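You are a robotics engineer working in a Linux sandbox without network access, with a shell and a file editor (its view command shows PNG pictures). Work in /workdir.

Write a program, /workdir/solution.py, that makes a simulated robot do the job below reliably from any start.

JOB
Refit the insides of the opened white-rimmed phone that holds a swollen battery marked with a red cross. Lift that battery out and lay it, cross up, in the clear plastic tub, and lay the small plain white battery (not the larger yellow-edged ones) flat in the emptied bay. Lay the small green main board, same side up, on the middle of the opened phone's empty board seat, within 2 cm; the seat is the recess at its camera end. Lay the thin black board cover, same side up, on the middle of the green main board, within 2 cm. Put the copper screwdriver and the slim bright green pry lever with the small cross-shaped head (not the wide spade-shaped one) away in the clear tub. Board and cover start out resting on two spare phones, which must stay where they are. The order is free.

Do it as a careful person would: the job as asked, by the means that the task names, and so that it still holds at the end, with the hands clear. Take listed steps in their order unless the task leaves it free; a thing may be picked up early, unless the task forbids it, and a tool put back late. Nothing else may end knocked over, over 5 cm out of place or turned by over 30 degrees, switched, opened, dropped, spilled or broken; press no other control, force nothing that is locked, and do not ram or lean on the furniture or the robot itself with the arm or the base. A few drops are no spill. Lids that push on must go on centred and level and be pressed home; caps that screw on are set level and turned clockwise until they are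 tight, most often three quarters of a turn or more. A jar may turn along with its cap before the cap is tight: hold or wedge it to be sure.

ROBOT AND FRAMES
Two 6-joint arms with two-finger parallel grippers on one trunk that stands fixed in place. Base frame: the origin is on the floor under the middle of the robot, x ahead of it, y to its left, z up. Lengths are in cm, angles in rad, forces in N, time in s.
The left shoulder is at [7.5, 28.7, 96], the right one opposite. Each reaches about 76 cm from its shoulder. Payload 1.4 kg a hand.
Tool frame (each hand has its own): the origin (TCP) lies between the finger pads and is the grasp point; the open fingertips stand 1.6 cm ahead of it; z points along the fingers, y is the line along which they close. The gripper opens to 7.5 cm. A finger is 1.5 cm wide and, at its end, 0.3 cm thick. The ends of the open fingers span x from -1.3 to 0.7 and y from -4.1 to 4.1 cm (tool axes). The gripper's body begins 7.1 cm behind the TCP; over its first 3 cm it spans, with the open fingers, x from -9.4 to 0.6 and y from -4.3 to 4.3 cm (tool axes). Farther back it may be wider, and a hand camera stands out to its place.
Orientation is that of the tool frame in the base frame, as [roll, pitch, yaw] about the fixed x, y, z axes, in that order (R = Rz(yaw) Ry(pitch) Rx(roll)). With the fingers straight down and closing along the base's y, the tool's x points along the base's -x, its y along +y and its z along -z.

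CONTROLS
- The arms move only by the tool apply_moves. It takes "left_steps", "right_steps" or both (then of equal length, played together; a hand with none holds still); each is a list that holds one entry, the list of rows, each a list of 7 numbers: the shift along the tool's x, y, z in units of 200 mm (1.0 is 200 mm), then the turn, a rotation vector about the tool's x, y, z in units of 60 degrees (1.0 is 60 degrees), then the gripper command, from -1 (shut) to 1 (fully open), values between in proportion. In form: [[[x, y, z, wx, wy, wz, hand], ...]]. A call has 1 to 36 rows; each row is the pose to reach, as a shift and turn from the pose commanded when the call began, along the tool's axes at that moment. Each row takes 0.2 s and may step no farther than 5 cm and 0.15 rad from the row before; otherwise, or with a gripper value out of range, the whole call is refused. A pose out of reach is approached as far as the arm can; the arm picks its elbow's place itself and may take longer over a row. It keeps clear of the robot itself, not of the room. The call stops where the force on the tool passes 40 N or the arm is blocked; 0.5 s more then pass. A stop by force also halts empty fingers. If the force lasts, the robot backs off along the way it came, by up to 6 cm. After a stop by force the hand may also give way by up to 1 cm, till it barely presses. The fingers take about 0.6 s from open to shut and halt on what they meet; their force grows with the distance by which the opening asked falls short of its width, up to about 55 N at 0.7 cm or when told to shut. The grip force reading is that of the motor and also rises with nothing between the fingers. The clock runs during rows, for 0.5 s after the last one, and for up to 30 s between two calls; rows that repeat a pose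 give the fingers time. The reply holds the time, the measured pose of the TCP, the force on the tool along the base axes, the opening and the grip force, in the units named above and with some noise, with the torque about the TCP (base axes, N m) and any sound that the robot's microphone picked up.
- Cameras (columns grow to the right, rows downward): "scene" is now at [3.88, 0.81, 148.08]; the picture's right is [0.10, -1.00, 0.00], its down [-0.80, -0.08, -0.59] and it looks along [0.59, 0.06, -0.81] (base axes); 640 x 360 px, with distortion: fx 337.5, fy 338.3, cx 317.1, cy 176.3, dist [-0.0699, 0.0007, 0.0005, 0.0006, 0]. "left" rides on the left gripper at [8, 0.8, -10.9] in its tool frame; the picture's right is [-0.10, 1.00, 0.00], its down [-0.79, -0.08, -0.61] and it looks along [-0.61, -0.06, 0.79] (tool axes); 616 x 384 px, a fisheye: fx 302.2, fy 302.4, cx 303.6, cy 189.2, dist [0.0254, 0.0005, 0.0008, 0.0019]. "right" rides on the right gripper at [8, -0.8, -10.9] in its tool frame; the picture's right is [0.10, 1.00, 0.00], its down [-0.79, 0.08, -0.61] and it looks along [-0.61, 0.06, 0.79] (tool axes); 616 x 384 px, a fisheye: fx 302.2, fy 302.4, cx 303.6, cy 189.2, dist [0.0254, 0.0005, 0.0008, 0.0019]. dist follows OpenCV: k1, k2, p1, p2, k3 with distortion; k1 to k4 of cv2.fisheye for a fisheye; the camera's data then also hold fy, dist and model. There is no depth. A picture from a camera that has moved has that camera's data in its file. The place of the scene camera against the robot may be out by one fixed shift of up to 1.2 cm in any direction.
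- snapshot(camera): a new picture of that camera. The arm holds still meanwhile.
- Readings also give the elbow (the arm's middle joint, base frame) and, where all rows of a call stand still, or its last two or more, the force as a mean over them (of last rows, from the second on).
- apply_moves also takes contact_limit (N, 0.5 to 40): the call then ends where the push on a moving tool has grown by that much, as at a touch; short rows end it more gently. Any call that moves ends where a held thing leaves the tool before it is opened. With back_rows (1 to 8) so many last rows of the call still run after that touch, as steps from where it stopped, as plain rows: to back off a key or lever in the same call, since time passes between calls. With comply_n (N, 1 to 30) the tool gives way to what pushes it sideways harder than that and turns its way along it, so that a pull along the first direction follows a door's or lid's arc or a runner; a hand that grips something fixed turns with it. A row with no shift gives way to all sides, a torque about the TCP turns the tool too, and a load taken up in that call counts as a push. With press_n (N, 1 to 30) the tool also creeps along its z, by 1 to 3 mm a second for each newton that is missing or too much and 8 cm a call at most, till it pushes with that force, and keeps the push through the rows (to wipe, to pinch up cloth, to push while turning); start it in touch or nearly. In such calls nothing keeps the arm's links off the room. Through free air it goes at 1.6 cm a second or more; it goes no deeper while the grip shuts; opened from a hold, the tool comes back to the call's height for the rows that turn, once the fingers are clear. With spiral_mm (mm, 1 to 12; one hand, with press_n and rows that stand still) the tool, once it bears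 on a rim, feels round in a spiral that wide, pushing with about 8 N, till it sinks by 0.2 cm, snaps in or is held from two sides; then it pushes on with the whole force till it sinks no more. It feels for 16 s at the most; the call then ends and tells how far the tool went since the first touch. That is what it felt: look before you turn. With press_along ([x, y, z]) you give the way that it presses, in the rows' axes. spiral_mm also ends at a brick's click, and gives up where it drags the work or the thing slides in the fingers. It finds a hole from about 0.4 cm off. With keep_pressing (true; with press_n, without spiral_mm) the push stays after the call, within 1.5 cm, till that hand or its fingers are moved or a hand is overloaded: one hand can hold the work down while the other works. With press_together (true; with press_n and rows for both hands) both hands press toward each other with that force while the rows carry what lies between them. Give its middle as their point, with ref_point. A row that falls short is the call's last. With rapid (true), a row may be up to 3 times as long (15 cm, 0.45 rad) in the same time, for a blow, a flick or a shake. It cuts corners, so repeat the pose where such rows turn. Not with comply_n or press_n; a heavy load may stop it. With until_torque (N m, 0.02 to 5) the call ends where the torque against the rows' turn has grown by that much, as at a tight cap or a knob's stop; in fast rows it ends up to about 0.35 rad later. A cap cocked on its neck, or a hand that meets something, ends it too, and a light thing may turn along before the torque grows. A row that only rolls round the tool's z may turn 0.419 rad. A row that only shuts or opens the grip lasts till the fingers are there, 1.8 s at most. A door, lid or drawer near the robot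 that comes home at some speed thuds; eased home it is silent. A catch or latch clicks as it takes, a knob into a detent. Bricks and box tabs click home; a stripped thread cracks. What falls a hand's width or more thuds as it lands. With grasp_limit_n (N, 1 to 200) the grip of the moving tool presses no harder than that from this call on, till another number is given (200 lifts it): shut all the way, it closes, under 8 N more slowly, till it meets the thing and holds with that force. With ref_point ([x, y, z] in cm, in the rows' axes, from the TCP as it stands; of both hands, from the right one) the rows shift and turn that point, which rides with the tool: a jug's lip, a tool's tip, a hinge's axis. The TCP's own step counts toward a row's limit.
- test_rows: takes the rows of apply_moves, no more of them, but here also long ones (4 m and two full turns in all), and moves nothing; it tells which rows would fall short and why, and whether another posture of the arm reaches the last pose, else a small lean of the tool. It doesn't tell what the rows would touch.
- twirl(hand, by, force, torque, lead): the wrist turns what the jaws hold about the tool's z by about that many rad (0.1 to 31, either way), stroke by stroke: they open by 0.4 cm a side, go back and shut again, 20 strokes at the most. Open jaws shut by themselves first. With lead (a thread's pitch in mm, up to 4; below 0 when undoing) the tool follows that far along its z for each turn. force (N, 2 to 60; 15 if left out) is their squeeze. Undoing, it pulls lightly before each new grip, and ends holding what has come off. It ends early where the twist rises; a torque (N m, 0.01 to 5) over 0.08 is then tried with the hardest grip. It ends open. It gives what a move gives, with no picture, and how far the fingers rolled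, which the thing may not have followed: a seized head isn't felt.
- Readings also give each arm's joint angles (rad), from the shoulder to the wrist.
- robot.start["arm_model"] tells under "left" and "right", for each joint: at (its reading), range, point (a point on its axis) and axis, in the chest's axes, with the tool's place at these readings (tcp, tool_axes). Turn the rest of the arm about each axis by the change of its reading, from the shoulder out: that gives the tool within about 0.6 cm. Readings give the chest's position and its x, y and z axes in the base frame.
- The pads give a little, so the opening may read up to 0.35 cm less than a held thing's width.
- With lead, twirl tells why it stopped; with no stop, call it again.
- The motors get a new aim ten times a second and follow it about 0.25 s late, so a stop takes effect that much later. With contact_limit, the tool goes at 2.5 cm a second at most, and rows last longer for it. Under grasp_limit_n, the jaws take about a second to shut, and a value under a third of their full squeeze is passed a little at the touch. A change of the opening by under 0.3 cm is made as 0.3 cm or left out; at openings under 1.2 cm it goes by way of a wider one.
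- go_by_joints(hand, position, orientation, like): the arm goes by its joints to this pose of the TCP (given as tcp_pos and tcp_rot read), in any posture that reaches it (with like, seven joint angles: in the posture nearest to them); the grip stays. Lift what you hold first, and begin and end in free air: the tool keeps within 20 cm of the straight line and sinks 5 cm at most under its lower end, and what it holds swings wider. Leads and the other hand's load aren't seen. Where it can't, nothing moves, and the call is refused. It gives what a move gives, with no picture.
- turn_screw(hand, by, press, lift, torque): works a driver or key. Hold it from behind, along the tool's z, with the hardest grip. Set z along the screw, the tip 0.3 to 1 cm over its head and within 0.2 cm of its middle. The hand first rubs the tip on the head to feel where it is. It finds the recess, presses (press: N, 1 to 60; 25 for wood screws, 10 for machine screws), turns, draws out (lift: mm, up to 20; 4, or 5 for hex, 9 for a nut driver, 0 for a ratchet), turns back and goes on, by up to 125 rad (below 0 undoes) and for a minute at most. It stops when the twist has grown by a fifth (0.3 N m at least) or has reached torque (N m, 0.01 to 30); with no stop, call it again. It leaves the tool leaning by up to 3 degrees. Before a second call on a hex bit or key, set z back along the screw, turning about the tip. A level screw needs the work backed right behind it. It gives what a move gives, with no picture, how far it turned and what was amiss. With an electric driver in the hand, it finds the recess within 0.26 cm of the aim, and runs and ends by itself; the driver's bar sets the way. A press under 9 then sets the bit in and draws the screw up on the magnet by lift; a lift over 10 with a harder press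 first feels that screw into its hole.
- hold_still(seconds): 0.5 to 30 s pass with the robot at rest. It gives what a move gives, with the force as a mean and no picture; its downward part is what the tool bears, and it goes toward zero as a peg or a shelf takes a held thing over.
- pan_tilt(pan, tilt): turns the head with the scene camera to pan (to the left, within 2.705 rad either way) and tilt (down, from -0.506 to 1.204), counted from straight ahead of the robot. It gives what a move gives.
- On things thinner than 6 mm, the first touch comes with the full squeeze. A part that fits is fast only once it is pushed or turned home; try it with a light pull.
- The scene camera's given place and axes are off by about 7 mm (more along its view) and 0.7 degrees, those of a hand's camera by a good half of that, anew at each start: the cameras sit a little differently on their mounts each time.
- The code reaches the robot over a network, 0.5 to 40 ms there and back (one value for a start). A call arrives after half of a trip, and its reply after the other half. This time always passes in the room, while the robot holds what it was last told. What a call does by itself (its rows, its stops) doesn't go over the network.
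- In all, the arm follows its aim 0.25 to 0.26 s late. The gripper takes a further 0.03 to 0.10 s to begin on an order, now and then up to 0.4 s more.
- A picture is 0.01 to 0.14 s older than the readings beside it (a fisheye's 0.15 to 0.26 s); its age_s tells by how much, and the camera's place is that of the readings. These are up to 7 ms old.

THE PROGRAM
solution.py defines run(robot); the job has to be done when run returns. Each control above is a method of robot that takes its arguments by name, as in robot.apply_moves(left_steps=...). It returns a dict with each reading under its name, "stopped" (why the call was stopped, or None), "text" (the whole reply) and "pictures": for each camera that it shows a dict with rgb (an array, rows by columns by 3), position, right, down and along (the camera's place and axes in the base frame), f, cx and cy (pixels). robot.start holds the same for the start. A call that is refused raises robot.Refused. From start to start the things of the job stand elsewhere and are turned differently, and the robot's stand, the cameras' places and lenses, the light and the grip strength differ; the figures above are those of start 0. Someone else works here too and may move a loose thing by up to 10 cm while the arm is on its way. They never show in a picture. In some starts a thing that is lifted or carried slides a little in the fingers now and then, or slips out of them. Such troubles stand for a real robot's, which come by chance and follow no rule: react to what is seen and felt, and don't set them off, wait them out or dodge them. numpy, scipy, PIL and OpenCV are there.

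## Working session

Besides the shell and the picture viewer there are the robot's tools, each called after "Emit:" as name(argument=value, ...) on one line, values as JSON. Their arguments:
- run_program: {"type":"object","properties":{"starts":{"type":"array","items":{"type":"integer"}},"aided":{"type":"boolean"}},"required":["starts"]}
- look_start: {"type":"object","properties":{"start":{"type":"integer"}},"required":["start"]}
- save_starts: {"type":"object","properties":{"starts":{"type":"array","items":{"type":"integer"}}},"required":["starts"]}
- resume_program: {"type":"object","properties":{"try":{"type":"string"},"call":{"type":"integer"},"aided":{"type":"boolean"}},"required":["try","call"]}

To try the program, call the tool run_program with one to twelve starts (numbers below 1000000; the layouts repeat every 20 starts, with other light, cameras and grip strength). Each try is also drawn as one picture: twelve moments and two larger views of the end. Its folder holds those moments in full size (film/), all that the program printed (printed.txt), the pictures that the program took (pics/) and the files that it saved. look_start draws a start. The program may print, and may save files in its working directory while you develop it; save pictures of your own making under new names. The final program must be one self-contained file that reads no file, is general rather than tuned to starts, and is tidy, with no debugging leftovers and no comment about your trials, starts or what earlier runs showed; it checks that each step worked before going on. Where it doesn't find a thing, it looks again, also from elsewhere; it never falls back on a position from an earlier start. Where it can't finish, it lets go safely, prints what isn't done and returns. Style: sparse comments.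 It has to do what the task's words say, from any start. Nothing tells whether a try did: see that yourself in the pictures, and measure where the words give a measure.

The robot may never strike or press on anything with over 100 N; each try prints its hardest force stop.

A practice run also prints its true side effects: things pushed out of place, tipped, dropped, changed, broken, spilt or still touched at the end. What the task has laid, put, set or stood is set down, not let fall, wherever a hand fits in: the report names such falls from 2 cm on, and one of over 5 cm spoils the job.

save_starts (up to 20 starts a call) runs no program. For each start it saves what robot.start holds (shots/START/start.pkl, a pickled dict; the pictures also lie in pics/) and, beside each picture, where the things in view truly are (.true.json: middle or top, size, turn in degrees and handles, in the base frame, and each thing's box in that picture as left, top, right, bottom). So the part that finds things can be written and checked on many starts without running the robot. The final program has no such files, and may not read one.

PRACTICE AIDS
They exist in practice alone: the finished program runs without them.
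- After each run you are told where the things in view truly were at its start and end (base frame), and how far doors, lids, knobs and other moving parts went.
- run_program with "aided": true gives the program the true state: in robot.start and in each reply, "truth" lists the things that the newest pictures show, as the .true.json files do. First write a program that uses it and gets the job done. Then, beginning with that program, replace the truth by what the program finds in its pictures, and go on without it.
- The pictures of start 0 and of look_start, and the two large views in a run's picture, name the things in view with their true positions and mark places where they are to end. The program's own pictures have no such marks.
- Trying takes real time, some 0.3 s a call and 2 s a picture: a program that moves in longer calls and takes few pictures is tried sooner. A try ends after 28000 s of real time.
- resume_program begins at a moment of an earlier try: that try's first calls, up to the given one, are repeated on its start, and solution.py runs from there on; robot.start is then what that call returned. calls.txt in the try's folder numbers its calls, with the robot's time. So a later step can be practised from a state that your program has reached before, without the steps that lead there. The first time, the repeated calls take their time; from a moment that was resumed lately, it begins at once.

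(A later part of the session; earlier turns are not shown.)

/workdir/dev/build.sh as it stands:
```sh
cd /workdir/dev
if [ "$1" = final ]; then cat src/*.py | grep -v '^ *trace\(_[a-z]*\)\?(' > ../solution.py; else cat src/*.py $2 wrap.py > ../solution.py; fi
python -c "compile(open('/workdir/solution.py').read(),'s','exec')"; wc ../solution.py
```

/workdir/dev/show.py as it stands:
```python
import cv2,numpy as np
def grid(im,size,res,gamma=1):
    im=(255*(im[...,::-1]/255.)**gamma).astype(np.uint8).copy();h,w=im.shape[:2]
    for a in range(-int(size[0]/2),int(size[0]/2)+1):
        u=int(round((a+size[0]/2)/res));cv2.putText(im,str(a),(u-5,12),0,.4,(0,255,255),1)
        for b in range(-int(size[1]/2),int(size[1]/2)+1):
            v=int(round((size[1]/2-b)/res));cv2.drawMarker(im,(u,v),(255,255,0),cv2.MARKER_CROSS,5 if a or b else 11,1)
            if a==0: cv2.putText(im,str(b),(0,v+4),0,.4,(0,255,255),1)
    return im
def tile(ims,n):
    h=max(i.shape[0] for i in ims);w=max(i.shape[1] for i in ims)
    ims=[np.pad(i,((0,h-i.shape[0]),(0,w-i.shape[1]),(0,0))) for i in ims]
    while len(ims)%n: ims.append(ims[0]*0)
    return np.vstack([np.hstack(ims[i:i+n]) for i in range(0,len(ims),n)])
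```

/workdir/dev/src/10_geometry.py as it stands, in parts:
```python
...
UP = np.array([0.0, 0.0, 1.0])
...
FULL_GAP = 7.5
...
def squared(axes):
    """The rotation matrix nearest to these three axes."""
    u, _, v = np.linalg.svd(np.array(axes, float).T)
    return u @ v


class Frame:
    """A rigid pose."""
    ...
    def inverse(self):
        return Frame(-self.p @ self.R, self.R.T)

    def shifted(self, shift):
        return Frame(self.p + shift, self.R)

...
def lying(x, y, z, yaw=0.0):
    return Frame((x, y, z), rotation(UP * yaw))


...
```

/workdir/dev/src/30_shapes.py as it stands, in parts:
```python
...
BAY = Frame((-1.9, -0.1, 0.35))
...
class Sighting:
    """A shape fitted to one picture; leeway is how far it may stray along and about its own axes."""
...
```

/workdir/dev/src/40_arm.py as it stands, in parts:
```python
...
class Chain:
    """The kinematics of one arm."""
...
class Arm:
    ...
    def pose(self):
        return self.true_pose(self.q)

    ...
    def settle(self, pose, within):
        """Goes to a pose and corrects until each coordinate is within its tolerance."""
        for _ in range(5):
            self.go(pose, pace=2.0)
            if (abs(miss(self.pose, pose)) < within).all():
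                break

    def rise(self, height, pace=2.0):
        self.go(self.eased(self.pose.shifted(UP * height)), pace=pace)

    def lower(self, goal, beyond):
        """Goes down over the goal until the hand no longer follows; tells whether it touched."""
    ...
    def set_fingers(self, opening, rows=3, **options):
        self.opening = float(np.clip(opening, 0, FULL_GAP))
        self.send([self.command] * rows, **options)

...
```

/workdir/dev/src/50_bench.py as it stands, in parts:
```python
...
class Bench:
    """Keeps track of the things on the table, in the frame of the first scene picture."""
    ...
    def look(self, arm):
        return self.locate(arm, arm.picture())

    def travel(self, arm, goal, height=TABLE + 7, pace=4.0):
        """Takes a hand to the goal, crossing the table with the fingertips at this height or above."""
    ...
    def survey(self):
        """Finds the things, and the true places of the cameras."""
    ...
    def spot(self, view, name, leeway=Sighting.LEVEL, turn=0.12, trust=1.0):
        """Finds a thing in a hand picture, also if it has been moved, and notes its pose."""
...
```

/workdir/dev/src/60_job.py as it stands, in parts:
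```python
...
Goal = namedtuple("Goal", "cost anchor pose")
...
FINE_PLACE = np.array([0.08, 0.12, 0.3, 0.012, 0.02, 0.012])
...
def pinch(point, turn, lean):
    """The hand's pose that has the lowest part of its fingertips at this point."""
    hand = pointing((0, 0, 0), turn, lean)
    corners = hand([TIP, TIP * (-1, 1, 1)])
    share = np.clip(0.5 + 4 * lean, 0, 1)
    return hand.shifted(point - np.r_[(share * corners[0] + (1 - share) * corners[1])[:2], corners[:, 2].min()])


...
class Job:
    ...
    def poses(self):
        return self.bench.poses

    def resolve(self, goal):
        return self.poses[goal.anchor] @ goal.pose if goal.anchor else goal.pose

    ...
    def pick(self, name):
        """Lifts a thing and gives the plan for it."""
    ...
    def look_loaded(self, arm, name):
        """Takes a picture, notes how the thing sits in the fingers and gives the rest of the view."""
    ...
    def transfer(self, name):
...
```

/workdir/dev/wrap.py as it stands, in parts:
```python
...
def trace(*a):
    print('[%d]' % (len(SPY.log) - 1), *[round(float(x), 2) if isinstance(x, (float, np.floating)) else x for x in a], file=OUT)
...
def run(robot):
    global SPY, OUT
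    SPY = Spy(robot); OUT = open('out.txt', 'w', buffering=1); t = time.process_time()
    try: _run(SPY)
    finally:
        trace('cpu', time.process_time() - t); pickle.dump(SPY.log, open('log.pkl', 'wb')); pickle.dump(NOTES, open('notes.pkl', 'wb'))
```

```bash
cd /workdir/dev; cat > pics.py <<'E'
import sys,pickle,numpy as np,cv2
from show import tile
ims=[];cache={}
for a in sys.argv[1:]:
    if not a.isdigit(): run=a;L=pickle.load(open(f'/workdir/runs/{run}/log.pkl','rb'));continue
    i=int(a)
    im=np.array(list(L[i][2]['pictures'].values())[0]['rgb'],np.uint8)[...,::-1].copy()
    cv2.putText(im,run[4:]+' '+a,(5,20),0,.6,(255,255,0),2);ims.append(im)
cv2.imwrite('/tmp/a.png',tile(ims,min(3,len(ims)) if len(ims)!=4 else 2))
E
python pics.py 008_start28 33 219 224 229; grep -v ' view ' ../runs/008_start21/out.txt | grep -v lower | cut -c1-150
```

```text
[18] scale [ 0.   -0.49 -0.21 -0.26 -0.1 ] [1.2  1.72 0.39 1.44 0.37]
[18] ===== swollen battery
[18]   plan swollen battery right 0.51 lean -0.0 width 5.8 tub [0.  0.  1.7] 0.0
[20]     see swollen battery 1.5 score 0.76 seen 1.0 [39.44  4.93 76.21] yaw 0.78 tilt 0.0 true [39.4, 4.9, 76.8] [76.3, 77.2]
[22]     see swollen battery 1.5 score 0.75 seen 1.0 [39.46  4.92 76.2 ] yaw 0.81 tilt 0.0 true [39.4, 4.9, 76.8] [76.3, 77.2]
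[22]    hover [ 0.12 -0.01 -0.28 -0.06  0.16  0.  ]
[31]     see swollen battery 1.5 score 0.72 seen 1.0 [39.44  4.91 76.23] yaw 0.74 tilt 0.0 true [39.3, 4.9, 76.8] [76.3, 77.2]
[31]    touch [ 0.1  -0.02 -0.48  0.15 -0.08 -0.27] tip [38.73  4.92 76.71]
[33]    gripped 5.74
[35]    lifted 5.74
[36]     see swollen battery held score 0.66 seen 0.87 [39.61  5.15 78.01] yaw 2.57 tilt 3.0 true [39.4, 5.0, 78.6] [78.2, 79.1]
[38]     see swollen battery held score 0.68 seen 0.87 [ 47.74 -18.87  80.39] yaw 103.23 tilt 0.06 true [47.4, -18.7, 80.9] [80.4, 81.5]
[38]     see tub 1.5 score 0.56 seen 0.52 [ 47.6  -19.13  76.  ] yaw 103.16 tilt 0.0 true [47.3, -19.1, 78.0] [76.0, 80.0]
[40]     see swollen battery held score 0.65 seen 0.87 [ 47.69 -19.22  79.22] yaw 103.26 tilt 0.4 true [47.4, -19.0, 79.8] [79.2, 80.4]
[40]     see tub 1.5 score 0.39 seen 0.4 [ 47.55 -19.07  76.  ] yaw 103.38 tilt 0.0 true [47.3, -19.1, 78.0] [76.0, 80.0]
[40]    hover [ 0.18  0.11  0.08 -0.38  0.11  0.11]
[48]     see swollen battery held score 0.69 seen 0.87 [ 47.62 -19.32  77.43] yaw 103.36 tilt 1.08 true [47.2, -19.2, 78.1] [77.6, 78.6]
[48]     see tub 1.5 score 0.4 seen 0.38 [ 47.76 -19.03  76.  ] yaw 104.02 tilt 0.0 true [47.3, -19.1, 78.0] [76.0, 80.0]
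[48]    touch [ 0.26 -0.2   0.28 -1.07  0.13  0.65] tip [ 47.79 -20.04  77.87]
[53]     see swollen battery 1.5 score 0.76 seen 1.0 [ 47.73 -19.34  77.51] yaw 101.91 tilt 0.0 true [47.3, -19.2, 78.1] [77.7, 78.5]
[53]     see tub 1.5 score 0.45 seen 0.55 [ 47.77 -19.07  76.  ] yaw 103.11 tilt 0.0 true [47.3, -19.1, 78.0] [76.0, 80.0]
[53] ===== screwdriver
[53]   plan screwdriver right 0.42 lean -0.0 width 0.75 tub [ 0.  -3.6  1.7] 0.0
[55]     see screwdriver 1.5 score 0.28 seen 1.0 [35.76 -5.04 75.58] yaw 0.85 tilt 0.0 true [35.6, -5.0, 76.5] [75.7, 77.4]
[55]     see screwdriver 11 score 0.39 seen 1.0 [35.51 -4.87 76.05] yaw -0.2 tilt 0.0 true [35.6, -5.0, 76.5] [75.7, 77.4]
[57]     see screwdriver 1.5 score 0.4 seen 1.0 [35.78 -4.96 75.75] yaw 0.41 tilt 0.0 true [35.6, -5.0, 76.5] [75.7, 77.4]
[57]    hover [ 0.43  0.03  0.04  0.08 -0.2   0.76]
[63]     see screwdriver 1.5 score 0.36 seen 1.0 [35.7  -4.88 75.95] yaw -0.32 tilt 0.0 true [35.6, -5.0, 76.5] [75.7, 77.4]
[63]    touch [-0.03  0.06 -0.17  0.12  0.01 -0.85] tip [34.64 -4.93 76.12]
[65]    gripped 0.68
[67]    lifted 0.68
[68]     see screwdriver held score 0.0 seen 0.48 [35.26 -4.84 77.6 ] yaw -0.03 tilt 0.04 true [35.5, -5.0, 78.2] [77.3, 79.1]
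[70]     see screwdriver held score 0.0 seen 0.47 [ 50.84 -18.09  80.79] yaw 108.68 tilt 0.15 true [50.8, -17.8, 81.6] [80.8, 82.4]
[70]     see tub 1.5 score 0.52 seen 0.6 [ 47.62 -18.93  76.  ] yaw 102.47 tilt 0.0 true [47.3, -19.1, 78.0] [76.0, 80.0]
[72]     see screwdriver held score 0.0 seen 0.55 [ 51.05 -19.29  79.06] yaw 102.32 tilt 2.87 true [50.7, -18.2, 80.0] [79.1, 80.8]
[72]     see tub 1.5 score 0.52 seen 0.62 [ 47.79 -18.91  76.  ] yaw 103.13 tilt 0.0 true [47.3, -19.1, 78.0] [76.0, 80.0]
[72]    hover [ 0.11 -0.3   0.17 -0.09  0.13  0.57]
[82]     see screwdriver held score 0.0 seen 0.45 [ 51.72 -18.19  77.02] yaw 103.38 tilt 2.11 true [51.2, -18.1, 77.9] [77.0, 78.8]
[82]     see tub 1.5 score 0.48 seen 0.54 [ 47.89 -18.88  76.  ] yaw 103.11 tilt 0.0 true [47.3, -19.1, 78.0] [76.0, 80.0]
[82]    touch [ 0.13  0.26  0.65  0.7  -0.11 -0.04] tip [ 51.91 -19.11  77.21]
[87]     see screwdriver 1.5 score 0.5 seen 1.0 [ 52.11 -18.26  76.11] yaw 103.2 tilt 0.0 true [51.7, -18.0, 76.8] [76.3, 77.3]
[87]     see tub 1.5 score 0.54 seen 0.78 [ 47.78 -18.94  76.  ] yaw 103.23 tilt 0.0 true [47.4, -19.1, 78.0] [76.0, 80.0]
[87] ===== pry lever
[87]   plan pry lever right 0.38 lean -0.0 width 0.7 tub [0.  3.6 1.7] 0.0
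[89]     see pry lever 1.5 score 0.81 seen 1.0 [33.34 -8.78 75.72] yaw -89.66 tilt 0.0 true [33.0, -9.0, 76.2] [76.0, 76.5]
[92]     see pry lever 1.5 score 0.8 seen 1.0 [33.39 -8.76 75.7 ] yaw -89.48 tilt 0.0 true [33.0, -9.0, 76.2] [76.0, 76.5]
[92]    hover [-0.06 -0.23  0.26 -0.41 -0.05 -0.18]
[97]     see pry lever 1.5 score 0.78 seen 1.0 [33.33 -8.77 75.74] yaw -89.58 tilt 0.0 true [33.0, -9.0, 76.2] [76.0, 76.5]
[97]    touch [-0.   -0.07 -0.31 -0.13 -0.01 -0.27] tip [33.27 -9.67 76.05]
[99]    gripped 0.59
[101]    lifted 0.59
[102]     see pry lever held score 0.61 seen 0.46 [33.32 -8.87 77.43] yaw -89.11 tilt 0.56 true [33.0, -9.0, 78.0] [77.7, 78.2]
[104]     see pry lever held score 0.56 seen 0.46 [ 44.55 -19.75  80.67] yaw 103.13 tilt 0.88 true [44.0, -19.6, 81.4] [81.1, 81.7]
[104]     see tub 1.5 score 0.46 seen 0.62 [ 47.81 -19.09  76.  ] yaw 103.13 tilt 0.0 true [47.4, -19.1, 78.0] [76.0, 80.0]
[106]     see pry lever held score 0.55 seen 0.46 [ 44.29 -20.09  79.14] yaw 103.09 tilt 0.28 true [43.7, -19.9, 79.8] [79.6, 80.1]
[106]     see tub 1.5 score 0.48 seen 0.59 [ 47.85 -19.11  76.  ] yaw 102.54 tilt 0.0 true [47.4, -19.1, 78.0] [76.0, 80.0]
[106]    hover [-0.18  0.1   0.16  0.17  0.23 -0.56]
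[117]     see pry lever held score 0.62 seen 0.46 [ 44.35 -19.97  76.72] yaw 102.65 tilt 1.32 true [43.8, -19.8, 77.4] [77.0, 77.9]
[117]     see tub 1.5 score 0.48 seen 0.52 [ 47.88 -19.06  76.  ] yaw 103.24 tilt 0.0 true [47.4, -19.1, 78.0] [76.0, 80.0]
[117]    touch [-0.08  0.04  0.96  0.09 -1.32  0.59] tip [ 44.11 -19.11  77.11]
[122]     see pry lever 1.5 score 0.82 seen 1.0 [ 44.47 -19.82  76.68] yaw 101.2 tilt 0.0 true [44.0, -19.7, 77.3] [77.0, 77.5]
[122]     see tub 1.5 score 0.53 seen 0.73 [ 47.92 -18.92  76.  ] yaw 103.37 tilt 0.0 true [47.5, -19.1, 78.0] [76.0, 80.0]
[122] ===== white battery
[122]    off [ -6.57 -33.56  -0.35] 103.16 0.0
[122]   plan white battery right 0.31 lean -0.0 width 5.8 phone [-1.9  -0.1   0.35] 0.0
[125]     see white battery 1.5 score 0.78 seen 1.0 [ 32.83 -28.49  75.71] yaw 103.51 tilt 0.0 true [32.3, -28.6, 76.2] [76.0, 76.4]
[128]     see white battery 1.5 score 0.7 seen 1.0 [ 32.94 -28.58  75.92] yaw 103.61 tilt 0.0 true [32.3, -28.6, 76.2] [76.0, 76.4]
[128]    hover [-0.07 -0.11  0.2  -0.13 -0.44  0.07]
[133]     see white battery 1.5 score 0.8 seen 1.0 [ 32.72 -28.54  75.87] yaw 103.3 tilt 0.0 true [32.3, -28.6, 76.2] [76.0, 76.4]
[133]    touch [-0.08  0.11 -0.11 -0.49  0.26 -0.35] tip [ 32.94 -29.02  75.98]
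[135]    gripped 5.74
[137]    lifted 5.74
[138]     see white battery held score 0.81 seen 0.8 [ 33.19 -28.35  77.78] yaw 103.92 tilt 0.29 true [32.8, -28.4, 78.1] [77.8, 78.3]
[141]     see white battery held score 0.75 seen 0.8 [39.38  4.58 80.52] yaw 0.24 tilt 0.63 true [39.1, 4.5, 80.6] [80.3, 80.9]
[141]     see phone 1.5 score 0.66 seen 0.53 [41.26  5.31 76.  ] yaw 0.37 tilt 0.0 true [41.0, 5.2, 76.4] [76.0, 76.7]
[147]     see white battery held score 0.83 seen 0.79 [39.19  5.03 76.71] yaw -0.01 tilt 1.75 true [38.9, 5.0, 77.1] [76.8, 77.3]
[147]     see phone 1.5 score 0.71 seen 0.51 [41.25  5.26 76.  ] yaw 0.28 tilt 0.0 true [41.0, 5.2, 76.4] [76.0, 76.7]
[147]    hover [ 0.16  0.11  0.63  0.74 -1.59  0.29]
[152]     see white battery held score 0.8 seen 0.8 [39.27  5.12 77.59] yaw 0.33 tilt 1.37 true [39.1, 5.1, 77.8] [77.4, 78.1]
[152]     see phone 1.5 score 0.64 seen 0.6 [41.25  5.28 76.  ] yaw 0.34 tilt 0.0 true [41.0, 5.2, 76.4] [76.0, 76.7]
[152]    hover [ 0.09  0.05 -0.22 -0.33  1.33  0.01]
[158]     see white battery held score 0.79 seen 0.79 [39.49  5.43 76.54] yaw 0.25 tilt 1.25 true [39.3, 5.4, 76.9] [76.6, 77.1]
[158]     see phone 1.5 score 0.72 seen 0.5 [41.23  5.27 76.  ] yaw 0.33 tilt 0.0 true [41.0, 5.2, 76.4] [76.0, 76.7]
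[158]    touch [-0.16 -0.27 -0.2  -0.27 -1.22  0.08] tip [38.84  5.41 76.68]
[161]     see white battery held score 0.81 seen 0.8 [39.34  5.05 77.38] yaw -0.03 tilt 1.67 true [39.1, 5.0, 77.7] [77.3, 78.0]
[161]     see phone 1.5 score 0.66 seen 0.6 [41.25  5.29 76.  ] yaw 0.3 tilt 0.0 true [41.0, 5.2, 76.4] [76.0, 76.7]
[161]    hover [ 0.01  0.12 -0.02  0.54  1.58  0.33]
[167]     see white battery held score 0.87 seen 0.79 [39.34  5.25 76.49] yaw 0.81 tilt 1.84 true [39.1, 5.2, 76.9] [76.6, 77.1]
[167]     see phone 1.5 score 0.68 seen 0.46 [41.25  5.25 76.  ] yaw 0.36 tilt 0.0 true [41.0, 5.2, 76.4] [76.0, 76.7]
[167]    touch [ 0.01 -0.1  -0.16 -0.71 -1.7  -0.46] tip [38.69  5.23 76.65]
[172]     see white battery 1.5 score 0.88 seen 1.0 [39.27  5.22 76.17] yaw 0.71 tilt 1.84 true [39.1, 5.1, 76.6] [76.3, 76.8]
[172]     see phone 1.5 score 0.89 seen 1.0 [41.22  5.25 76.  ] yaw 0.31 tilt 0.0 true [40.9, 5.2, 76.4] [76.0, 76.7]
[172]    off [-0.05  0.07 -0.18] 0.4 1.84
[172] ===== main board
[172]    off [3.94 9.9  0.5 ]
[172]   plan main board left 0.8 lean -0.0 width 5.4 phone [4.45 0.   0.5 ] 1.57
[176]     see main board 1.5 score 0.7 seen 1.0 [49.67 15.08 76.76] yaw 63.72 tilt 0.0 true [49.4, 15.1, 77.1] [77.0, 77.2]
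[178]     see main board 1.5 score 0.3 seen 1.0 [49.66 15.09 76.81] yaw 63.72 tilt 0.0 true [49.4, 15.1, 77.1] [77.0, 77.2]
[178]    hover [ 0.23  0.01  0.28  0.16 -0.3  -0.32]
[182]     see main board 1.5 score 0.31 seen 1.0 [49.67 15.06 76.82] yaw 63.8 tilt 0.0 true [49.4, 15.1, 77.1] [77.0, 77.2]
[182]    touch [ 0.04 -0.03 -0.16 -0.11  0.03  0.35] tip [49.11 15.37 76.98]
[184]    gripped 5.33
[186]    lifted 5.33
[187]     see main board held score 0.25 seen 0.88 [49.7  14.87 78.18] yaw 63.56 tilt 0.65 true [49.4, 14.9, 78.5] [78.4, 78.6]
[189]     see main board held score 0.07 seen 0.88 [45.77  5.56 79.02] yaw 88.99 tilt 1.0 true [45.5, 5.4, 79.2] [79.0, 79.3]
[189]     see phone 1.5 score 0.63 seen 0.34 [41.23  5.25 76.  ] yaw 0.28 tilt 0.0 true [40.9, 5.2, 76.4] [76.0, 76.7]
[193]     see main board held score 0.02 seen 0.87 [45.31  5.27 77.17] yaw 89.19 tilt 8.35 true [45.4, 5.1, 77.3] [77.2, 77.4]
[193]     see phone 1.5 score 0.65 seen 0.31 [41.25  5.26 76.  ] yaw 0.13 tilt 0.0 true [40.9, 5.2, 76.4] [76.0, 76.7]
[193]    hover [ 0.15 -0.03  0.46 -0.34 -0.35 -0.34]
[198]     see main board held score 0.05 seen 0.88 [45.86  5.04 76.46] yaw 89.3 tilt 1.28 true [45.6, 5.0, 76.6] [76.5, 76.7]
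[198]     see phone 1.5 score 0.57 seen 0.36 [41.21  5.18 76.  ] yaw -0.16 tilt 0.0 true [40.9, 5.1, 76.4] [76.0, 76.7]
[198]    touch [-0.13  0.05  0.14  0.11  0.27 -0.24] tip [45.32  5.04 76.51]
[203]     see main board 1.5 score 0.58 seen 1.0 [45.96  5.01 76.11] yaw 90.2 tilt 0.0 true [45.6, 5.0, 76.4] [76.3, 76.5]
[203]     see phone 1.5 score 0.77 seen 0.59 [41.27  5.16 76.  ] yaw 0.0 tilt 0.0 true [41.0, 5.1, 76.4] [76.0, 76.7]
[203]    off [ 0.29 -0.15 -0.39]
[203] ===== board cover
[203]    off [-9.76 13.97  0.89]
[203]   plan board cover left 0.35 lean -0.0 width 6.9 phone [4.45 0.   0.7 ] 0.0
[205]     see board cover 1.5 score 0.78 seen 1.0 [36.23 18.99 77.02] yaw 0.1 tilt 0.0 true [36.0, 19.0, 77.1] [77.0, 77.2]
[207]     see board cover 1.5 score 0.71 seen 1.0 [36.23 18.98 77.03] yaw 0.05 tilt 0.0 true [36.0, 19.0, 77.1] [77.0, 77.2]
[207]    hover [ 0.27  0.02  0.2   0.02 -0.09  0.25]
[212]     see board cover 1.5 score 0.72 seen 0.97 [36.26 18.98 76.99] yaw 0.1 tilt 0.0 true [36.0, 19.0, 77.1] [77.0, 77.2]
[212]    touch [ 0.13 -0.07 -0.09  0.06 -0.41  0.15] tip [35.52 19.05 77.08]
[214]    gripped 6.91
[216]    lifted 6.91
[217]     see board cover held score 0.73 seen 0.9 [36.32 19.04 78.49] yaw 0.19 tilt 0.23 true [36.0, 19.0, 78.7] [78.7, 78.8]
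[219]     see board cover held score 0.73 seen 0.9 [45.84  5.28 78.68] yaw 0.07 tilt 0.31 true [45.5, 5.2, 78.9] [78.9, 79.0]
[219]     see phone 1.5 score 0.61 seen 0.28 [41.27  5.18 76.  ] yaw 0.07 tilt 0.0 true [41.0, 5.1, 76.4] [76.0, 76.7]
[220] !! apply_moves stopped in row 1 (left hand): the held thing left the tool; the commanded pose is now the measured one {'stopped in row 1 (left h
[220] TROUBLE board cover the left arm stopped short: stopped in row 1 (left hand): the held thing left the tool; the commanded pose is now the measur
[230]     see board cover 1.5 score 0.77 seen 1.0 [45.67  5.44 76.32] yaw 0.57 tilt 0.0 true [45.3, 5.4, 76.6] [76.5, 76.7]
[230]    off [-0.28  0.43  0.21]
[233] cpu 27.55
```

View /tmp/a.png

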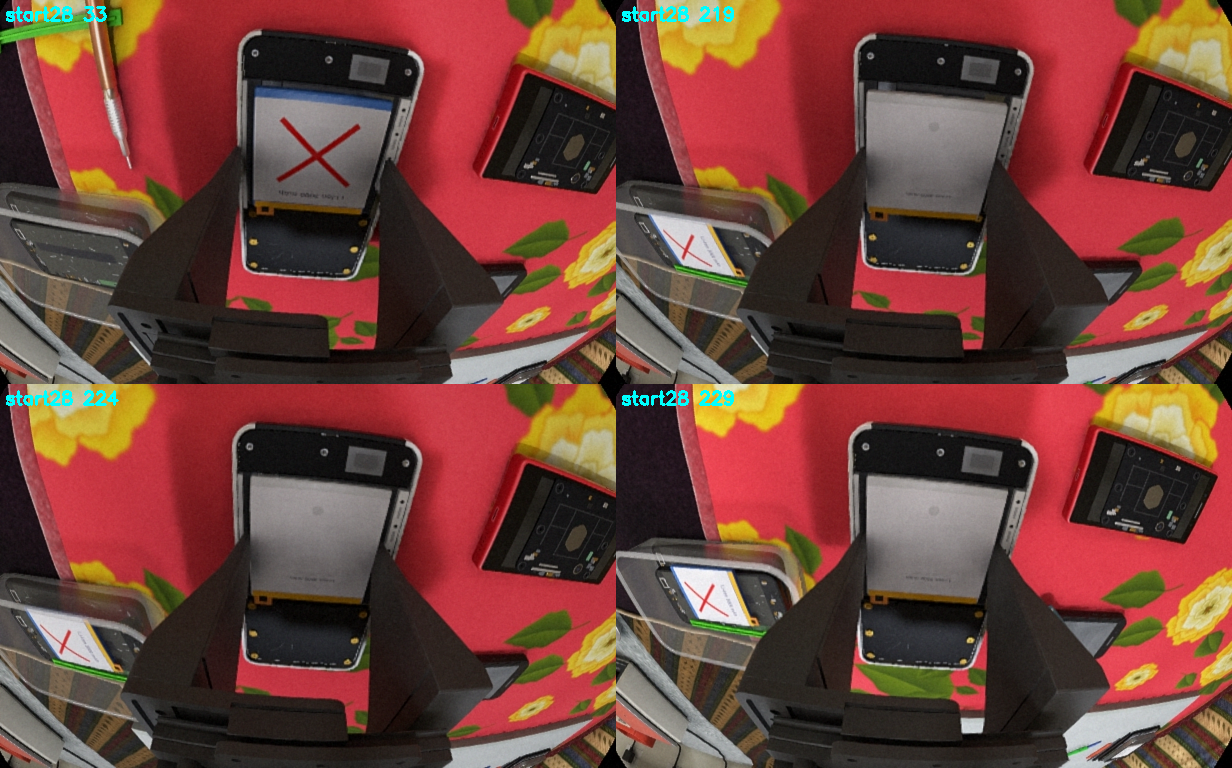

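```bash
cd /workdir/dev; python - <<'E'
from lib import *
L=pickle.load(open('/workdir/runs/008_start28/log.pkl','rb'))
s=L[0][2];ch=Chain(s['arm_model']['right'],Frame(s["chest position"], squared(s["chest axes"])))
print(ch.low,ch.high)
for i in (111,112,116,119,121,122): print(i,L[i][2].get('right_joint angles'))
for i in range(81,86): print(i,L[i][0],L[i][2].get('right_joint angles'),L[i][2].get('right_tcp_pos'),L[i][2].get('right_contact_force'))
E
cat > exp1.py <<'E'

def _truth(name):
    t = SPY.log[-1][2].get('truth') or []
    t = [x for x in (t if isinstance(t, list) else t['things']) if x['name'] == name and 'centre' in x]
    return (t[0]['centre'], t[0].get('foot_top_z')) if t else None
def _exp(self):
    b = self.bench; b.survey(); Bench.SURE['tub'] = 0.3
    X, Y = self.poses['phone'].p[:2]
    key = min([(41, 5), (41, 0), (46, 5), (46, 0), (46, 10), (41, -10)], key=lambda k: np.hypot(k[0] - X, k[1] - Y))
    name = 'swollen battery'
    lines = {(41, 5): [(x, -1.0, np.pi / 2) for x in np.r_[np.arange(-5.5, -4.5, .1), np.arange(.7, 2.8, .1), np.arange(6.3, 7.3, .1)]],
             (41, 0): [(x, s * y, 0) for x in (-1.9,) for s in (-1, 1) for y in np.arange(2.4, 3.6, .1)],
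             (46, 5): [(x, s * y, 0) for x in (4.35, 3.2) for s in (-1, 1) for y in np.arange(2.5, 3.7, .13)]}
    if key in lines:
        self.transfer(name)
        arm = b.arms[0 if key == (41, 5) else 1]; arm.opening = FULL_GAP
        for k, (x, y, yaw) in enumerate(lines[key]):
            g = pinch((x, y, 0.35), -yaw, 0)
            if k == 0:
                b.travel(arm, (self.poses['phone'] @ g).shifted(UP * 4)); arm.set_fingers(0); b.look(arm)
            arm.settle((self.poses['phone'] @ g).shifted(UP * 0.9), FINE_PLACE)
            arm.lower(self.poses['phone'] @ g, 0.6)
            v = b.look(arm); p = b.spot(v, 'phone', Sighting.LEVEL, trust=0.3)
            trace('PROBE', np.array([x, y]), p.inverse()(arm.pose((0, 0, 1.6))), arm.gap)
    else:
        offs = {(46, 0): [(x, 0) for x in (-.1, -.2, -.3, -.4, -.5, -.15, -.25, -.35)], (46, 10): [(x, 0) for x in (.1, .2, .3, .4, .5, .7, .9, 1.2)],
                (41, -10): [(0, y) for y in (.2, .3, .4, .5, -.2, -.3, -.4, -.5, -.7)]}[key]
        for dx, dy in offs:
            self.goals = lambda n: [Goal(0, 'phone', BAY @ lying(dx, dy, 0))]
            plan = self.pick(name); arm = plan.arm
            for h in (1.0, 0.55, 0.55):
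                v = self.look_loaded(arm, name); b.spot(v, 'phone', Sighting.FLAT, trust=0.4)
                arm.settle((self.resolve(plan.goal) @ arm.load.inverse()).shifted(UP * h), FINE_PLACE)
            v = self.look_loaded(arm, name); p = b.spot(v, 'phone', Sighting.FLAT, trust=0.4)
            o = (p @ BAY).inverse() @ self.poses[name]
            arm.set_fingers(7.0); arm.load = None; arm.rise(4); v = b.look(arm)
            b.spot(v, name, trust=0.5); p = b.spot(v, 'phone', Sighting.FLAT, trust=0.4); o2 = (p @ BAY).inverse() @ self.poses[name]
            trace('PROBE', dx, dy, o.p, np.degrees(o.yaw), o2.p, np.degrees(o2.yaw), _truth(name)[1])
            self.poses[name] = lying(*self.poses[name].p, self.poses[name].yaw)
Job.run = _exp
E
sh build.sh dev exp1.py
```

```text
[-2.58 -1.54  0.03 -1.54  0.03 -2.06] [3.02 2.06 3.05 1.54 3.11 2.06]
111 None
112 [0.208, 1.127, 0.0, 0.787, 1.19, 1.578, 1.785]
116 [0.206, 1.14, 0.0, 0.819, 1.154, 1.58, 1.784]
119 [0.204, 1.14, 0.0, 0.827, 1.138, 1.576, 1.785]
121 [0.206, 1.136, 0.0, 0.826, 1.129, 1.574, 1.787]
122 [0.202, 1.072, 0.0, 0.965, 1.009, 1.566, 1.787]
81 apply_moves [0.482, 0.855, 0.0, 1.447, 0.859, 1.562, 0.499] [40.26, -9.55, 77.46] [-5.9, -2.4, 8.3]
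82 apply_moves [0.48, 0.857, 0.0, 1.447, 0.855, 1.56, 0.499] [40.3, -9.57, 77.41] [-6.3, -1.8, 12.7]
83 apply_moves [0.48, 0.85, 0.0, 1.457, 0.843, 1.562, 0.503] [40.37, -9.57, 77.42] [-0.2, 1.7, 14.8]
84 apply_moves [0.48, 0.852, 0.0, 1.457, 0.841, 1.564, 0.503] [40.39, -9.58, 77.38] [-10.7, -3.7, 15.6]
85 apply_moves [0.48, 0.852, 0.0, 1.457, 0.841, 1.564, 0.503] [40.39, -9.57, 77.39] [-7.9, -2.7, 16.3]
 1438  8536 68947 ../solution.py
```

Emit:
run_program(starts=[1,2,4,8,9,13], aided=true)

```text
start 1: the program ran to its end; ended at 399 s after 485 calls; force stops 0; side effects: work phone is still touched; picture: runs/009_start1/film.png
truly, at the start (base frame, cm): screwdriver middle [35.6, -5.0, 76.5], turned -92.0 degrees; parts tub middle [47.3, -19.1, 78.0], turned -77.0 degrees; pry lever middle [33.0, -9.0, 76.2], turned 0.0 degrees; swollen battery middle [39.4, 4.9, 76.8], turned -90.0 degrees; parts tub top [47.3, -19.1, 76.4], turned -77.0 degrees; spare battery middle [32.3, -28.6, 76.2], turned 13.0 degrees; battery bay top [39.1, 4.9, 76.4], turned -90.0 degrees; main board middle [49.4, 15.1, 77.1], turned 63.0 degrees; board cover seat top [45.4, 5.0, 76.5], turned -90.0 degrees; board cover middle [36.0, 19.0, 77.1], turned -90.0 degrees; swivel cap middle [29.7, -5.0, 77.0], turned to 0.0 degrees (shut 0.0, open 360.0); phone middle [36.0, 19.0, 76.5], turned 0.0 degrees; speaker module middle [34.7, 5.0, 76.6], turned -90.0 degrees; opened phone middle [41.0, 5.0, 76.4], turned -90.0 degrees; small phone frame middle [46.5, -19.5, 76.7], turned 11.0 degrees; small phone frame middle [48.0, -19.3, 77.4], turned 16.0 degrees
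truly, at the end (base frame, cm): screwdriver middle [35.6, -5.0, 76.5], turned -92.0 degrees; parts tub middle [47.3, -19.1, 78.0], turned -77.0 degrees; pry lever middle [33.0, -9.0, 76.2], turned 0.0 degrees; swollen battery middle [47.2, -18.8, 78.1], turned 11.0 degrees; parts tub top [47.3, -19.1, 76.4], turned -77.0 degrees; spare battery middle [32.3, -28.6, 76.2], turned 13.0 degrees; battery bay top [38.9, 5.0, 76.4], turned -90.0 degrees; main board middle [49.4, 15.1, 77.1], turned 63.0 degrees; board cover seat top [45.2, 5.1, 76.5], turned -90.0 degrees; board cover middle [36.0, 19.0, 77.1], turned -90.0 degrees; opened phone middle [40.8, 5.1, 76.4], turned -90.0 degrees; speaker module middle [34.5, 5.0, 76.6], turned -90.0 degrees; small phone middle [50.0, 18.0, 76.5], turned 0.0 degrees; phone middle [36.0, 19.0, 76.5], turned 0.0 degrees; swivel cap middle [29.7, -5.0, 77.0], turned to 0.0 degrees (shut 0.0, open 360.0); small phone frame middle [48.0, -19.3, 77.4], turned 16.0 degrees
truly, parts that move: swivel cap turns from 0 (shut) to 360 (open) degrees: 0 at the start, 0 to 0 on the way, 0 at the end
swollen battery: the fingers missed the swollen battery
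swollen battery: the fingers missed the swollen battery
Not done: screwdriver, pry lever, white battery, main board, board cover

start 2: the program ran to its end; ended at 257 s after 296 calls; force stops 0; side effects: work phone is still touched; picture: runs/009_start2/film.png
truly, at the start (base frame, cm): screwdriver middle [35.6, -10.0, 76.5], turned -92.0 degrees; parts tub middle [44.9, -26.0, 78.0], turned 102.0 degrees; pry lever middle [33.0, -14.0, 76.2], turned 0.0 degrees; swollen battery middle [39.3, -0.1, 76.8], turned -90.0 degrees; parts tub top [44.9, -26.0, 76.4], turned 102.0 degrees; spare battery middle [29.2, -36.1, 76.2], turned 60.0 degrees; battery bay top [39.1, -0.1, 76.4], turned -90.0 degrees; main board middle [50.4, 9.8, 77.1], turned 150.0 degrees; board cover seat top [45.4, 0.0, 76.5], turned -90.0 degrees; board cover middle [36.0, 14.0, 77.1], turned -90.0 degrees; speaker module middle [34.7, 0.0, 76.6], turned -90.0 degrees; small phone frame middle [44.2, -25.8, 77.4], turned -165.0 degrees; swivel cap middle [29.7, -10.0, 77.0], turned to 0.0 degrees (shut 0.0, open 360.0); phone middle [36.0, 14.0, 76.5], turned 0.0 degrees; small phone frame middle [45.7, -25.6, 76.7], turned -170.0 degrees; opened phone middle [41.0, 0.0, 76.4], turned -90.0 degrees
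truly, at the end (base frame, cm): screwdriver middle [35.6, -10.0, 76.5], turned -92.0 degrees; parts tub middle [44.9, -26.0, 78.0], turned 102.0 degrees; pry lever middle [33.0, -14.0, 76.2], turned 0.0 degrees; swollen battery middle [44.5, -26.0, 78.1], turned 9.0 degrees; parts tub top [44.9, -26.0, 76.4], turned 102.0 degrees; spare battery middle [29.2, -36.1, 76.2], turned 60.0 degrees; battery bay top [38.9, -0.4, 76.4], turned -90.0 degrees; main board middle [50.4, 9.8, 77.1], turned 150.0 degrees; board cover seat top [45.2, -0.2, 76.5], turned -90.0 degrees; board cover middle [36.0, 14.0, 77.1], turned -90.0 degrees; opened phone middle [40.8, -0.2, 76.4], turned -90.0 degrees; speaker module middle [34.5, -0.3, 76.6], turned -90.0 degrees; phone middle [36.0, 14.0, 76.5], turned 0.0 degrees; small phone middle [50.0, 13.0, 76.5], turned 0.0 degrees; swivel cap middle [29.7, -10.0, 77.0], turned to 0.0 degrees (shut 0.0, open 360.0); small phone frame middle [44.3, -25.9, 77.4], turned -165.0 degrees
truly, parts that move: swivel cap turns from 0 (shut) to 360 (open) degrees: 0 at the start, 0 to 0 on the way, 0 at the end
Not done: screwdriver, pry lever, white battery, main board, board cover

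start 4: the program ran to its end; ended at 86 s after 58 calls; force stops 0; side effects: none; picture: runs/009_start4/film.png
truly, at the start (base frame, cm): screwdriver middle [40.6, -5.0, 76.5], turned -92.0 degrees; parts tub middle [53.0, -11.0, 78.0], turned -90.0 degrees; pry lever middle [38.0, -9.0, 76.2], turned 0.0 degrees; swollen battery middle [44.4, 4.9, 76.8], turned -90.0 degrees; parts tub top [53.0, -11.0, 76.4], turned -90.0 degrees; spare battery middle [44.9, -32.5, 76.2], turned -3.0 degrees; battery bay top [44.1, 4.9, 76.4], turned -90.0 degrees; main board middle [56.0, 16.0, 77.1], turned 100.0 degrees; board cover seat top [50.4, 5.0, 76.5], turned -90.0 degrees; board cover middle [41.0, 19.0, 77.1], turned -90.0 degrees; swivel cap middle [34.7, -5.0, 77.0], turned to 0.0 degrees (shut 0.0, open 360.0); speaker module middle [39.7, 5.0, 76.6], turned -90.0 degrees; phone middle [41.0, 19.0, 76.5], turned 0.0 degrees; opened phone middle [46.0, 5.0, 76.4], turned -90.0 degrees; small phone frame middle [52.1, -11.2, 76.7], turned -2.0 degrees; small phone frame middle [53.6, -11.3, 77.4], turned 3.0 degrees
truly, at the end (base frame, cm): screwdriver middle [40.6, -5.0, 76.5], turned -92.0 degrees; parts tub middle [53.0, -11.0, 78.0], turned -90.0 degrees; pry lever middle [38.0, -9.0, 76.2], turned 0.0 degrees; swollen battery middle [53.0, -11.0, 78.1], turned -1.0 degrees; parts tub top [53.0, -11.0, 76.4], turned -90.0 degrees; spare battery middle [44.9, -32.5, 76.2], turned -3.0 degrees; battery bay top [44.1, 5.1, 76.4], turned -90.0 degrees; main board middle [56.0, 16.0, 77.1], turned 100.0 degrees; board cover seat top [50.4, 5.2, 76.5], turned -90.0 degrees; board cover middle [41.0, 19.0, 77.1], turned -90.0 degrees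; opened phone middle [46.0, 5.2, 76.4], turned -90.0 degrees; tiny screw middle [39.5, 2.1, 76.6], turned -90.0 degrees; speaker module middle [39.7, 5.2, 76.6], turned -90.0 degrees; tiny screw middle [39.5, 5.0, 76.6], turned -90.0 degrees; tiny screw middle [39.5, 8.2, 76.6], turned -90.0 degrees; small phone frame middle [52.1, -11.2, 76.7], turned -2.0 degrees
truly, parts that move: swivel cap turns from 0 (shut) to 360 (open) degrees: 0 at the start, 0 to 0 on the way, 0 at the end
Stopped: the right arm cannot reach [50.  3. 79.]
Not done: screwdriver, pry lever, white battery, main board, board cover

start 8: the program ran to its end; ended at 244 s after 271 calls; force stops 0; side effects: none; picture: runs/009_start8/film.png
truly, at the start (base frame, cm): screwdriver middle [40.6, -10.0, 76.5], turned -92.0 degrees; parts tub middle [53.0, -16.0, 78.0], turned -90.0 degrees; pry lever middle [38.0, -14.0, 76.2], turned 0.0 degrees; swollen battery middle [44.3, -0.1, 76.8], turned -90.0 degrees; parts tub top [53.0, -16.0, 76.4], turned -90.0 degrees; spare battery middle [41.1, -26.8, 76.2], turned 68.0 degrees; battery bay top [44.1, -0.1, 76.4], turned -90.0 degrees; main board middle [54.4, 9.8, 77.1], turned 137.0 degrees; board cover seat top [50.4, 0.0, 76.5], turned -90.0 degrees; board cover middle [41.0, 14.0, 77.1], turned -90.0 degrees; swivel cap middle [34.7, -10.0, 77.0], turned to 0.0 degrees (shut 0.0, open 360.0); speaker module middle [39.7, 0.0, 76.6], turned -90.0 degrees; phone middle [41.0, 14.0, 76.5], turned 0.0 degrees; small phone frame middle [52.1, -16.2, 76.7], turned -2.0 degrees; opened phone middle [46.0, 0.0, 76.4], turned -90.0 degrees; small phone frame middle [53.6, -16.3, 77.4], turned 3.0 degrees
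truly, at the end (base frame, cm): screwdriver middle [40.6, -10.0, 76.5], turned -92.0 degrees; parts tub middle [53.0, -16.0, 78.0], turned -90.0 degrees; pry lever middle [38.0, -14.0, 76.2], turned 0.0 degrees; swollen battery middle [43.8, 0.7, 76.9], turned -93.0 degrees; parts tub top [53.0, -16.0, 76.4], turned -90.0 degrees; spare battery middle [41.1, -26.8, 76.2], turned 68.0 degrees; battery bay top [44.0, 0.7, 76.4], turned -92.0 degrees; main board middle [54.4, 9.8, 77.1], turned 137.0 degrees; board cover seat top [50.3, 0.6, 76.5], turned -92.0 degrees; board cover middle [41.0, 14.0, 77.1], turned -90.0 degrees; opened phone middle [45.9, 0.7, 76.4], turned -92.0 degrees; speaker module middle [39.6, 1.0, 76.6], turned -92.0 degrees; swivel cap middle [34.7, -10.0, 77.0], turned to 0.0 degrees (shut 0.0, open 360.0); phone middle [41.0, 14.0, 76.5], turned 0.0 degrees; small phone middle [55.0, 13.0, 76.5], turned 0.0 degrees; small phone frame middle [52.1, -16.2, 76.7], turned -2.0 degrees
truly, parts that move: swivel cap turns from 0 (shut) to 360 (open) degrees: 0 at the start, 0 to 0 on the way, 0 at the end
Not done: swollen battery, screwdriver, pry lever, white battery, main board, board cover

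start 9: the program ran to its end; ended at 245 s after 274 calls; force stops 0; side effects: none; picture: runs/009_start9/film.png
truly, at the start (base frame, cm): screwdriver middle [40.6, 0.0, 76.5], turned -92.0 degrees; parts tub middle [53.0, -6.0, 78.0], turned -90.0 degrees; pry lever middle [38.0, -4.0, 76.2], turned 0.0 degrees; swollen battery middle [44.4, 9.9, 76.8], turned -90.0 degrees; parts tub top [53.0, -6.0, 76.4], turned -90.0 degrees; spare battery middle [39.5, -18.9, 76.2], turned -129.0 degrees; battery bay top [44.1, 9.9, 76.4], turned -90.0 degrees; main board middle [55.1, 25.3, 77.1], turned 146.0 degrees; board cover seat top [50.4, 10.0, 76.5], turned -90.0 degrees; board cover middle [41.0, 24.0, 77.1], turned -90.0 degrees; speaker module middle [39.7, 10.0, 76.6], turned -90.0 degrees; phone middle [41.0, 24.0, 76.5], turned 0.0 degrees; swivel cap middle [34.7, 0.0, 77.0], turned to 0.0 degrees (shut 0.0, open 360.0); opened phone middle [46.0, 10.0, 76.4], turned -90.0 degrees; small phone middle [55.0, 23.0, 76.5], turned 0.0 degrees; small phone frame middle [52.1, -6.2, 76.7], turned -2.0 degrees
truly, at the end (base frame, cm): screwdriver middle [40.6, 0.0, 76.5], turned -92.0 degrees; parts tub middle [53.0, -6.0, 78.0], turned -90.0 degrees; pry lever middle [38.0, -4.0, 76.2], turned 0.0 degrees; swollen battery middle [45.7, 10.3, 76.9], turned -93.0 degrees; parts tub top [53.0, -6.0, 76.4], turned -90.0 degrees; spare battery middle [39.5, -18.9, 76.2], turned -129.0 degrees; battery bay top [44.3, 10.4, 76.4], turned -91.0 degrees; main board middle [55.1, 25.3, 77.1], turned 146.0 degrees; board cover seat top [50.6, 10.4, 76.5], turned -91.0 degrees; board cover middle [41.0, 24.0, 77.1], turned -90.0 degrees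; opened phone middle [46.2, 10.5, 76.4], turned -91.0 degrees; speaker module middle [39.9, 10.7, 76.6], turned -91.0 degrees; phone middle [41.0, 24.0, 76.5], turned 0.0 degrees; swivel cap middle [34.7, 0.0, 77.0], turned to 0.0 degrees (shut 0.0, open 360.0); small phone middle [55.0, 23.0, 76.5], turned 0.0 degrees; small phone frame middle [52.1, -6.2, 76.7], turned -2.0 degrees
truly, parts that move: swivel cap turns from 0 (shut) to 360 (open) degrees: 0 at the start, 0 to 0 on the way, 0 at the end
Not done: swollen battery, screwdriver, pry lever, white battery, main board, board cover

start 13: the program ran to its end; ended at 62 s after 45 calls; force stops 0; side effects: none; picture: runs/009_start13/film.png
truly, at the start (base frame, cm): screwdriver middle [35.6, -20.0, 76.5], turned -92.0 degrees; parts tub middle [48.0, -26.0, 78.0], turned -90.0 degrees; pry lever middle [33.0, -24.0, 76.2], turned 0.0 degrees; swollen battery middle [39.3, -10.1, 76.8], turned -90.0 degrees; parts tub top [48.0, -26.0, 76.4], turned -90.0 degrees; spare battery middle [33.6, -36.9, 76.2], turned -160.0 degrees; battery bay top [39.1, -10.1, 76.4], turned -90.0 degrees; main board middle [50.7, -0.1, 77.1], turned -155.0 degrees; board cover seat top [45.4, -10.0, 76.5], turned -90.0 degrees; board cover middle [36.0, 4.0, 77.1], turned -90.0 degrees; phone middle [36.0, 4.0, 76.5], turned 0.0 degrees; speaker module middle [34.7, -10.0, 76.6], turned -90.0 degrees; swivel cap middle [29.7, -20.0, 77.0], turned to 0.0 degrees (shut 0.0, open 360.0); opened phone middle [41.0, -10.0, 76.4], turned -90.0 degrees; small phone middle [50.0, 3.0, 76.5], turned 0.0 degrees; small phone frame middle [47.1, -26.2, 76.7], turned -2.0 degrees
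truly, at the end (base frame, cm): screwdriver middle [35.6, -20.0, 76.5], turned -92.0 degrees; parts tub middle [48.0, -26.0, 78.0], turned -90.0 degrees; pry lever middle [33.0, -24.0, 76.2], turned 0.0 degrees; swollen battery middle [39.1, -10.1, 76.8], turned -91.0 degrees; parts tub top [48.0, -26.0, 76.4], turned -90.0 degrees; spare battery middle [33.6, -36.9, 76.2], turned -160.0 degrees; battery bay top [39.0, -10.0, 76.4], turned -90.0 degrees; main board middle [50.7, -0.1, 77.1], turned -155.0 degrees; board cover seat top [45.3, -9.9, 76.5], turned -90.0 degrees; board cover middle [36.0, 4.0, 77.1], turned -90.0 degrees; swivel cap middle [29.7, -20.0, 77.0], turned to 0.0 degrees (shut 0.0, open 360.0); small phone frame middle [47.1, -26.2, 76.7], turned -2.0 degrees; small phone frame middle [48.6, -26.3, 77.4], turned 3.0 degrees; screw dish middle [56.5, -52.5, 76.7], turned -90.0 degrees; speaker module middle [34.6, -9.8, 76.6], turned -90.0 degrees
truly, parts that move: swivel cap turns from 0 (shut) to 360 (open) degrees: 0 at the start, 0 to 0 on the way, 0 at the end
Stopped: the right arm stopped short: stopped in row 1 (right hand): the held thing left the tool; the commanded pose is now the measured one
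Not done: swollen battery, screwdriver, pry lever, white battery, main board, board cover
```

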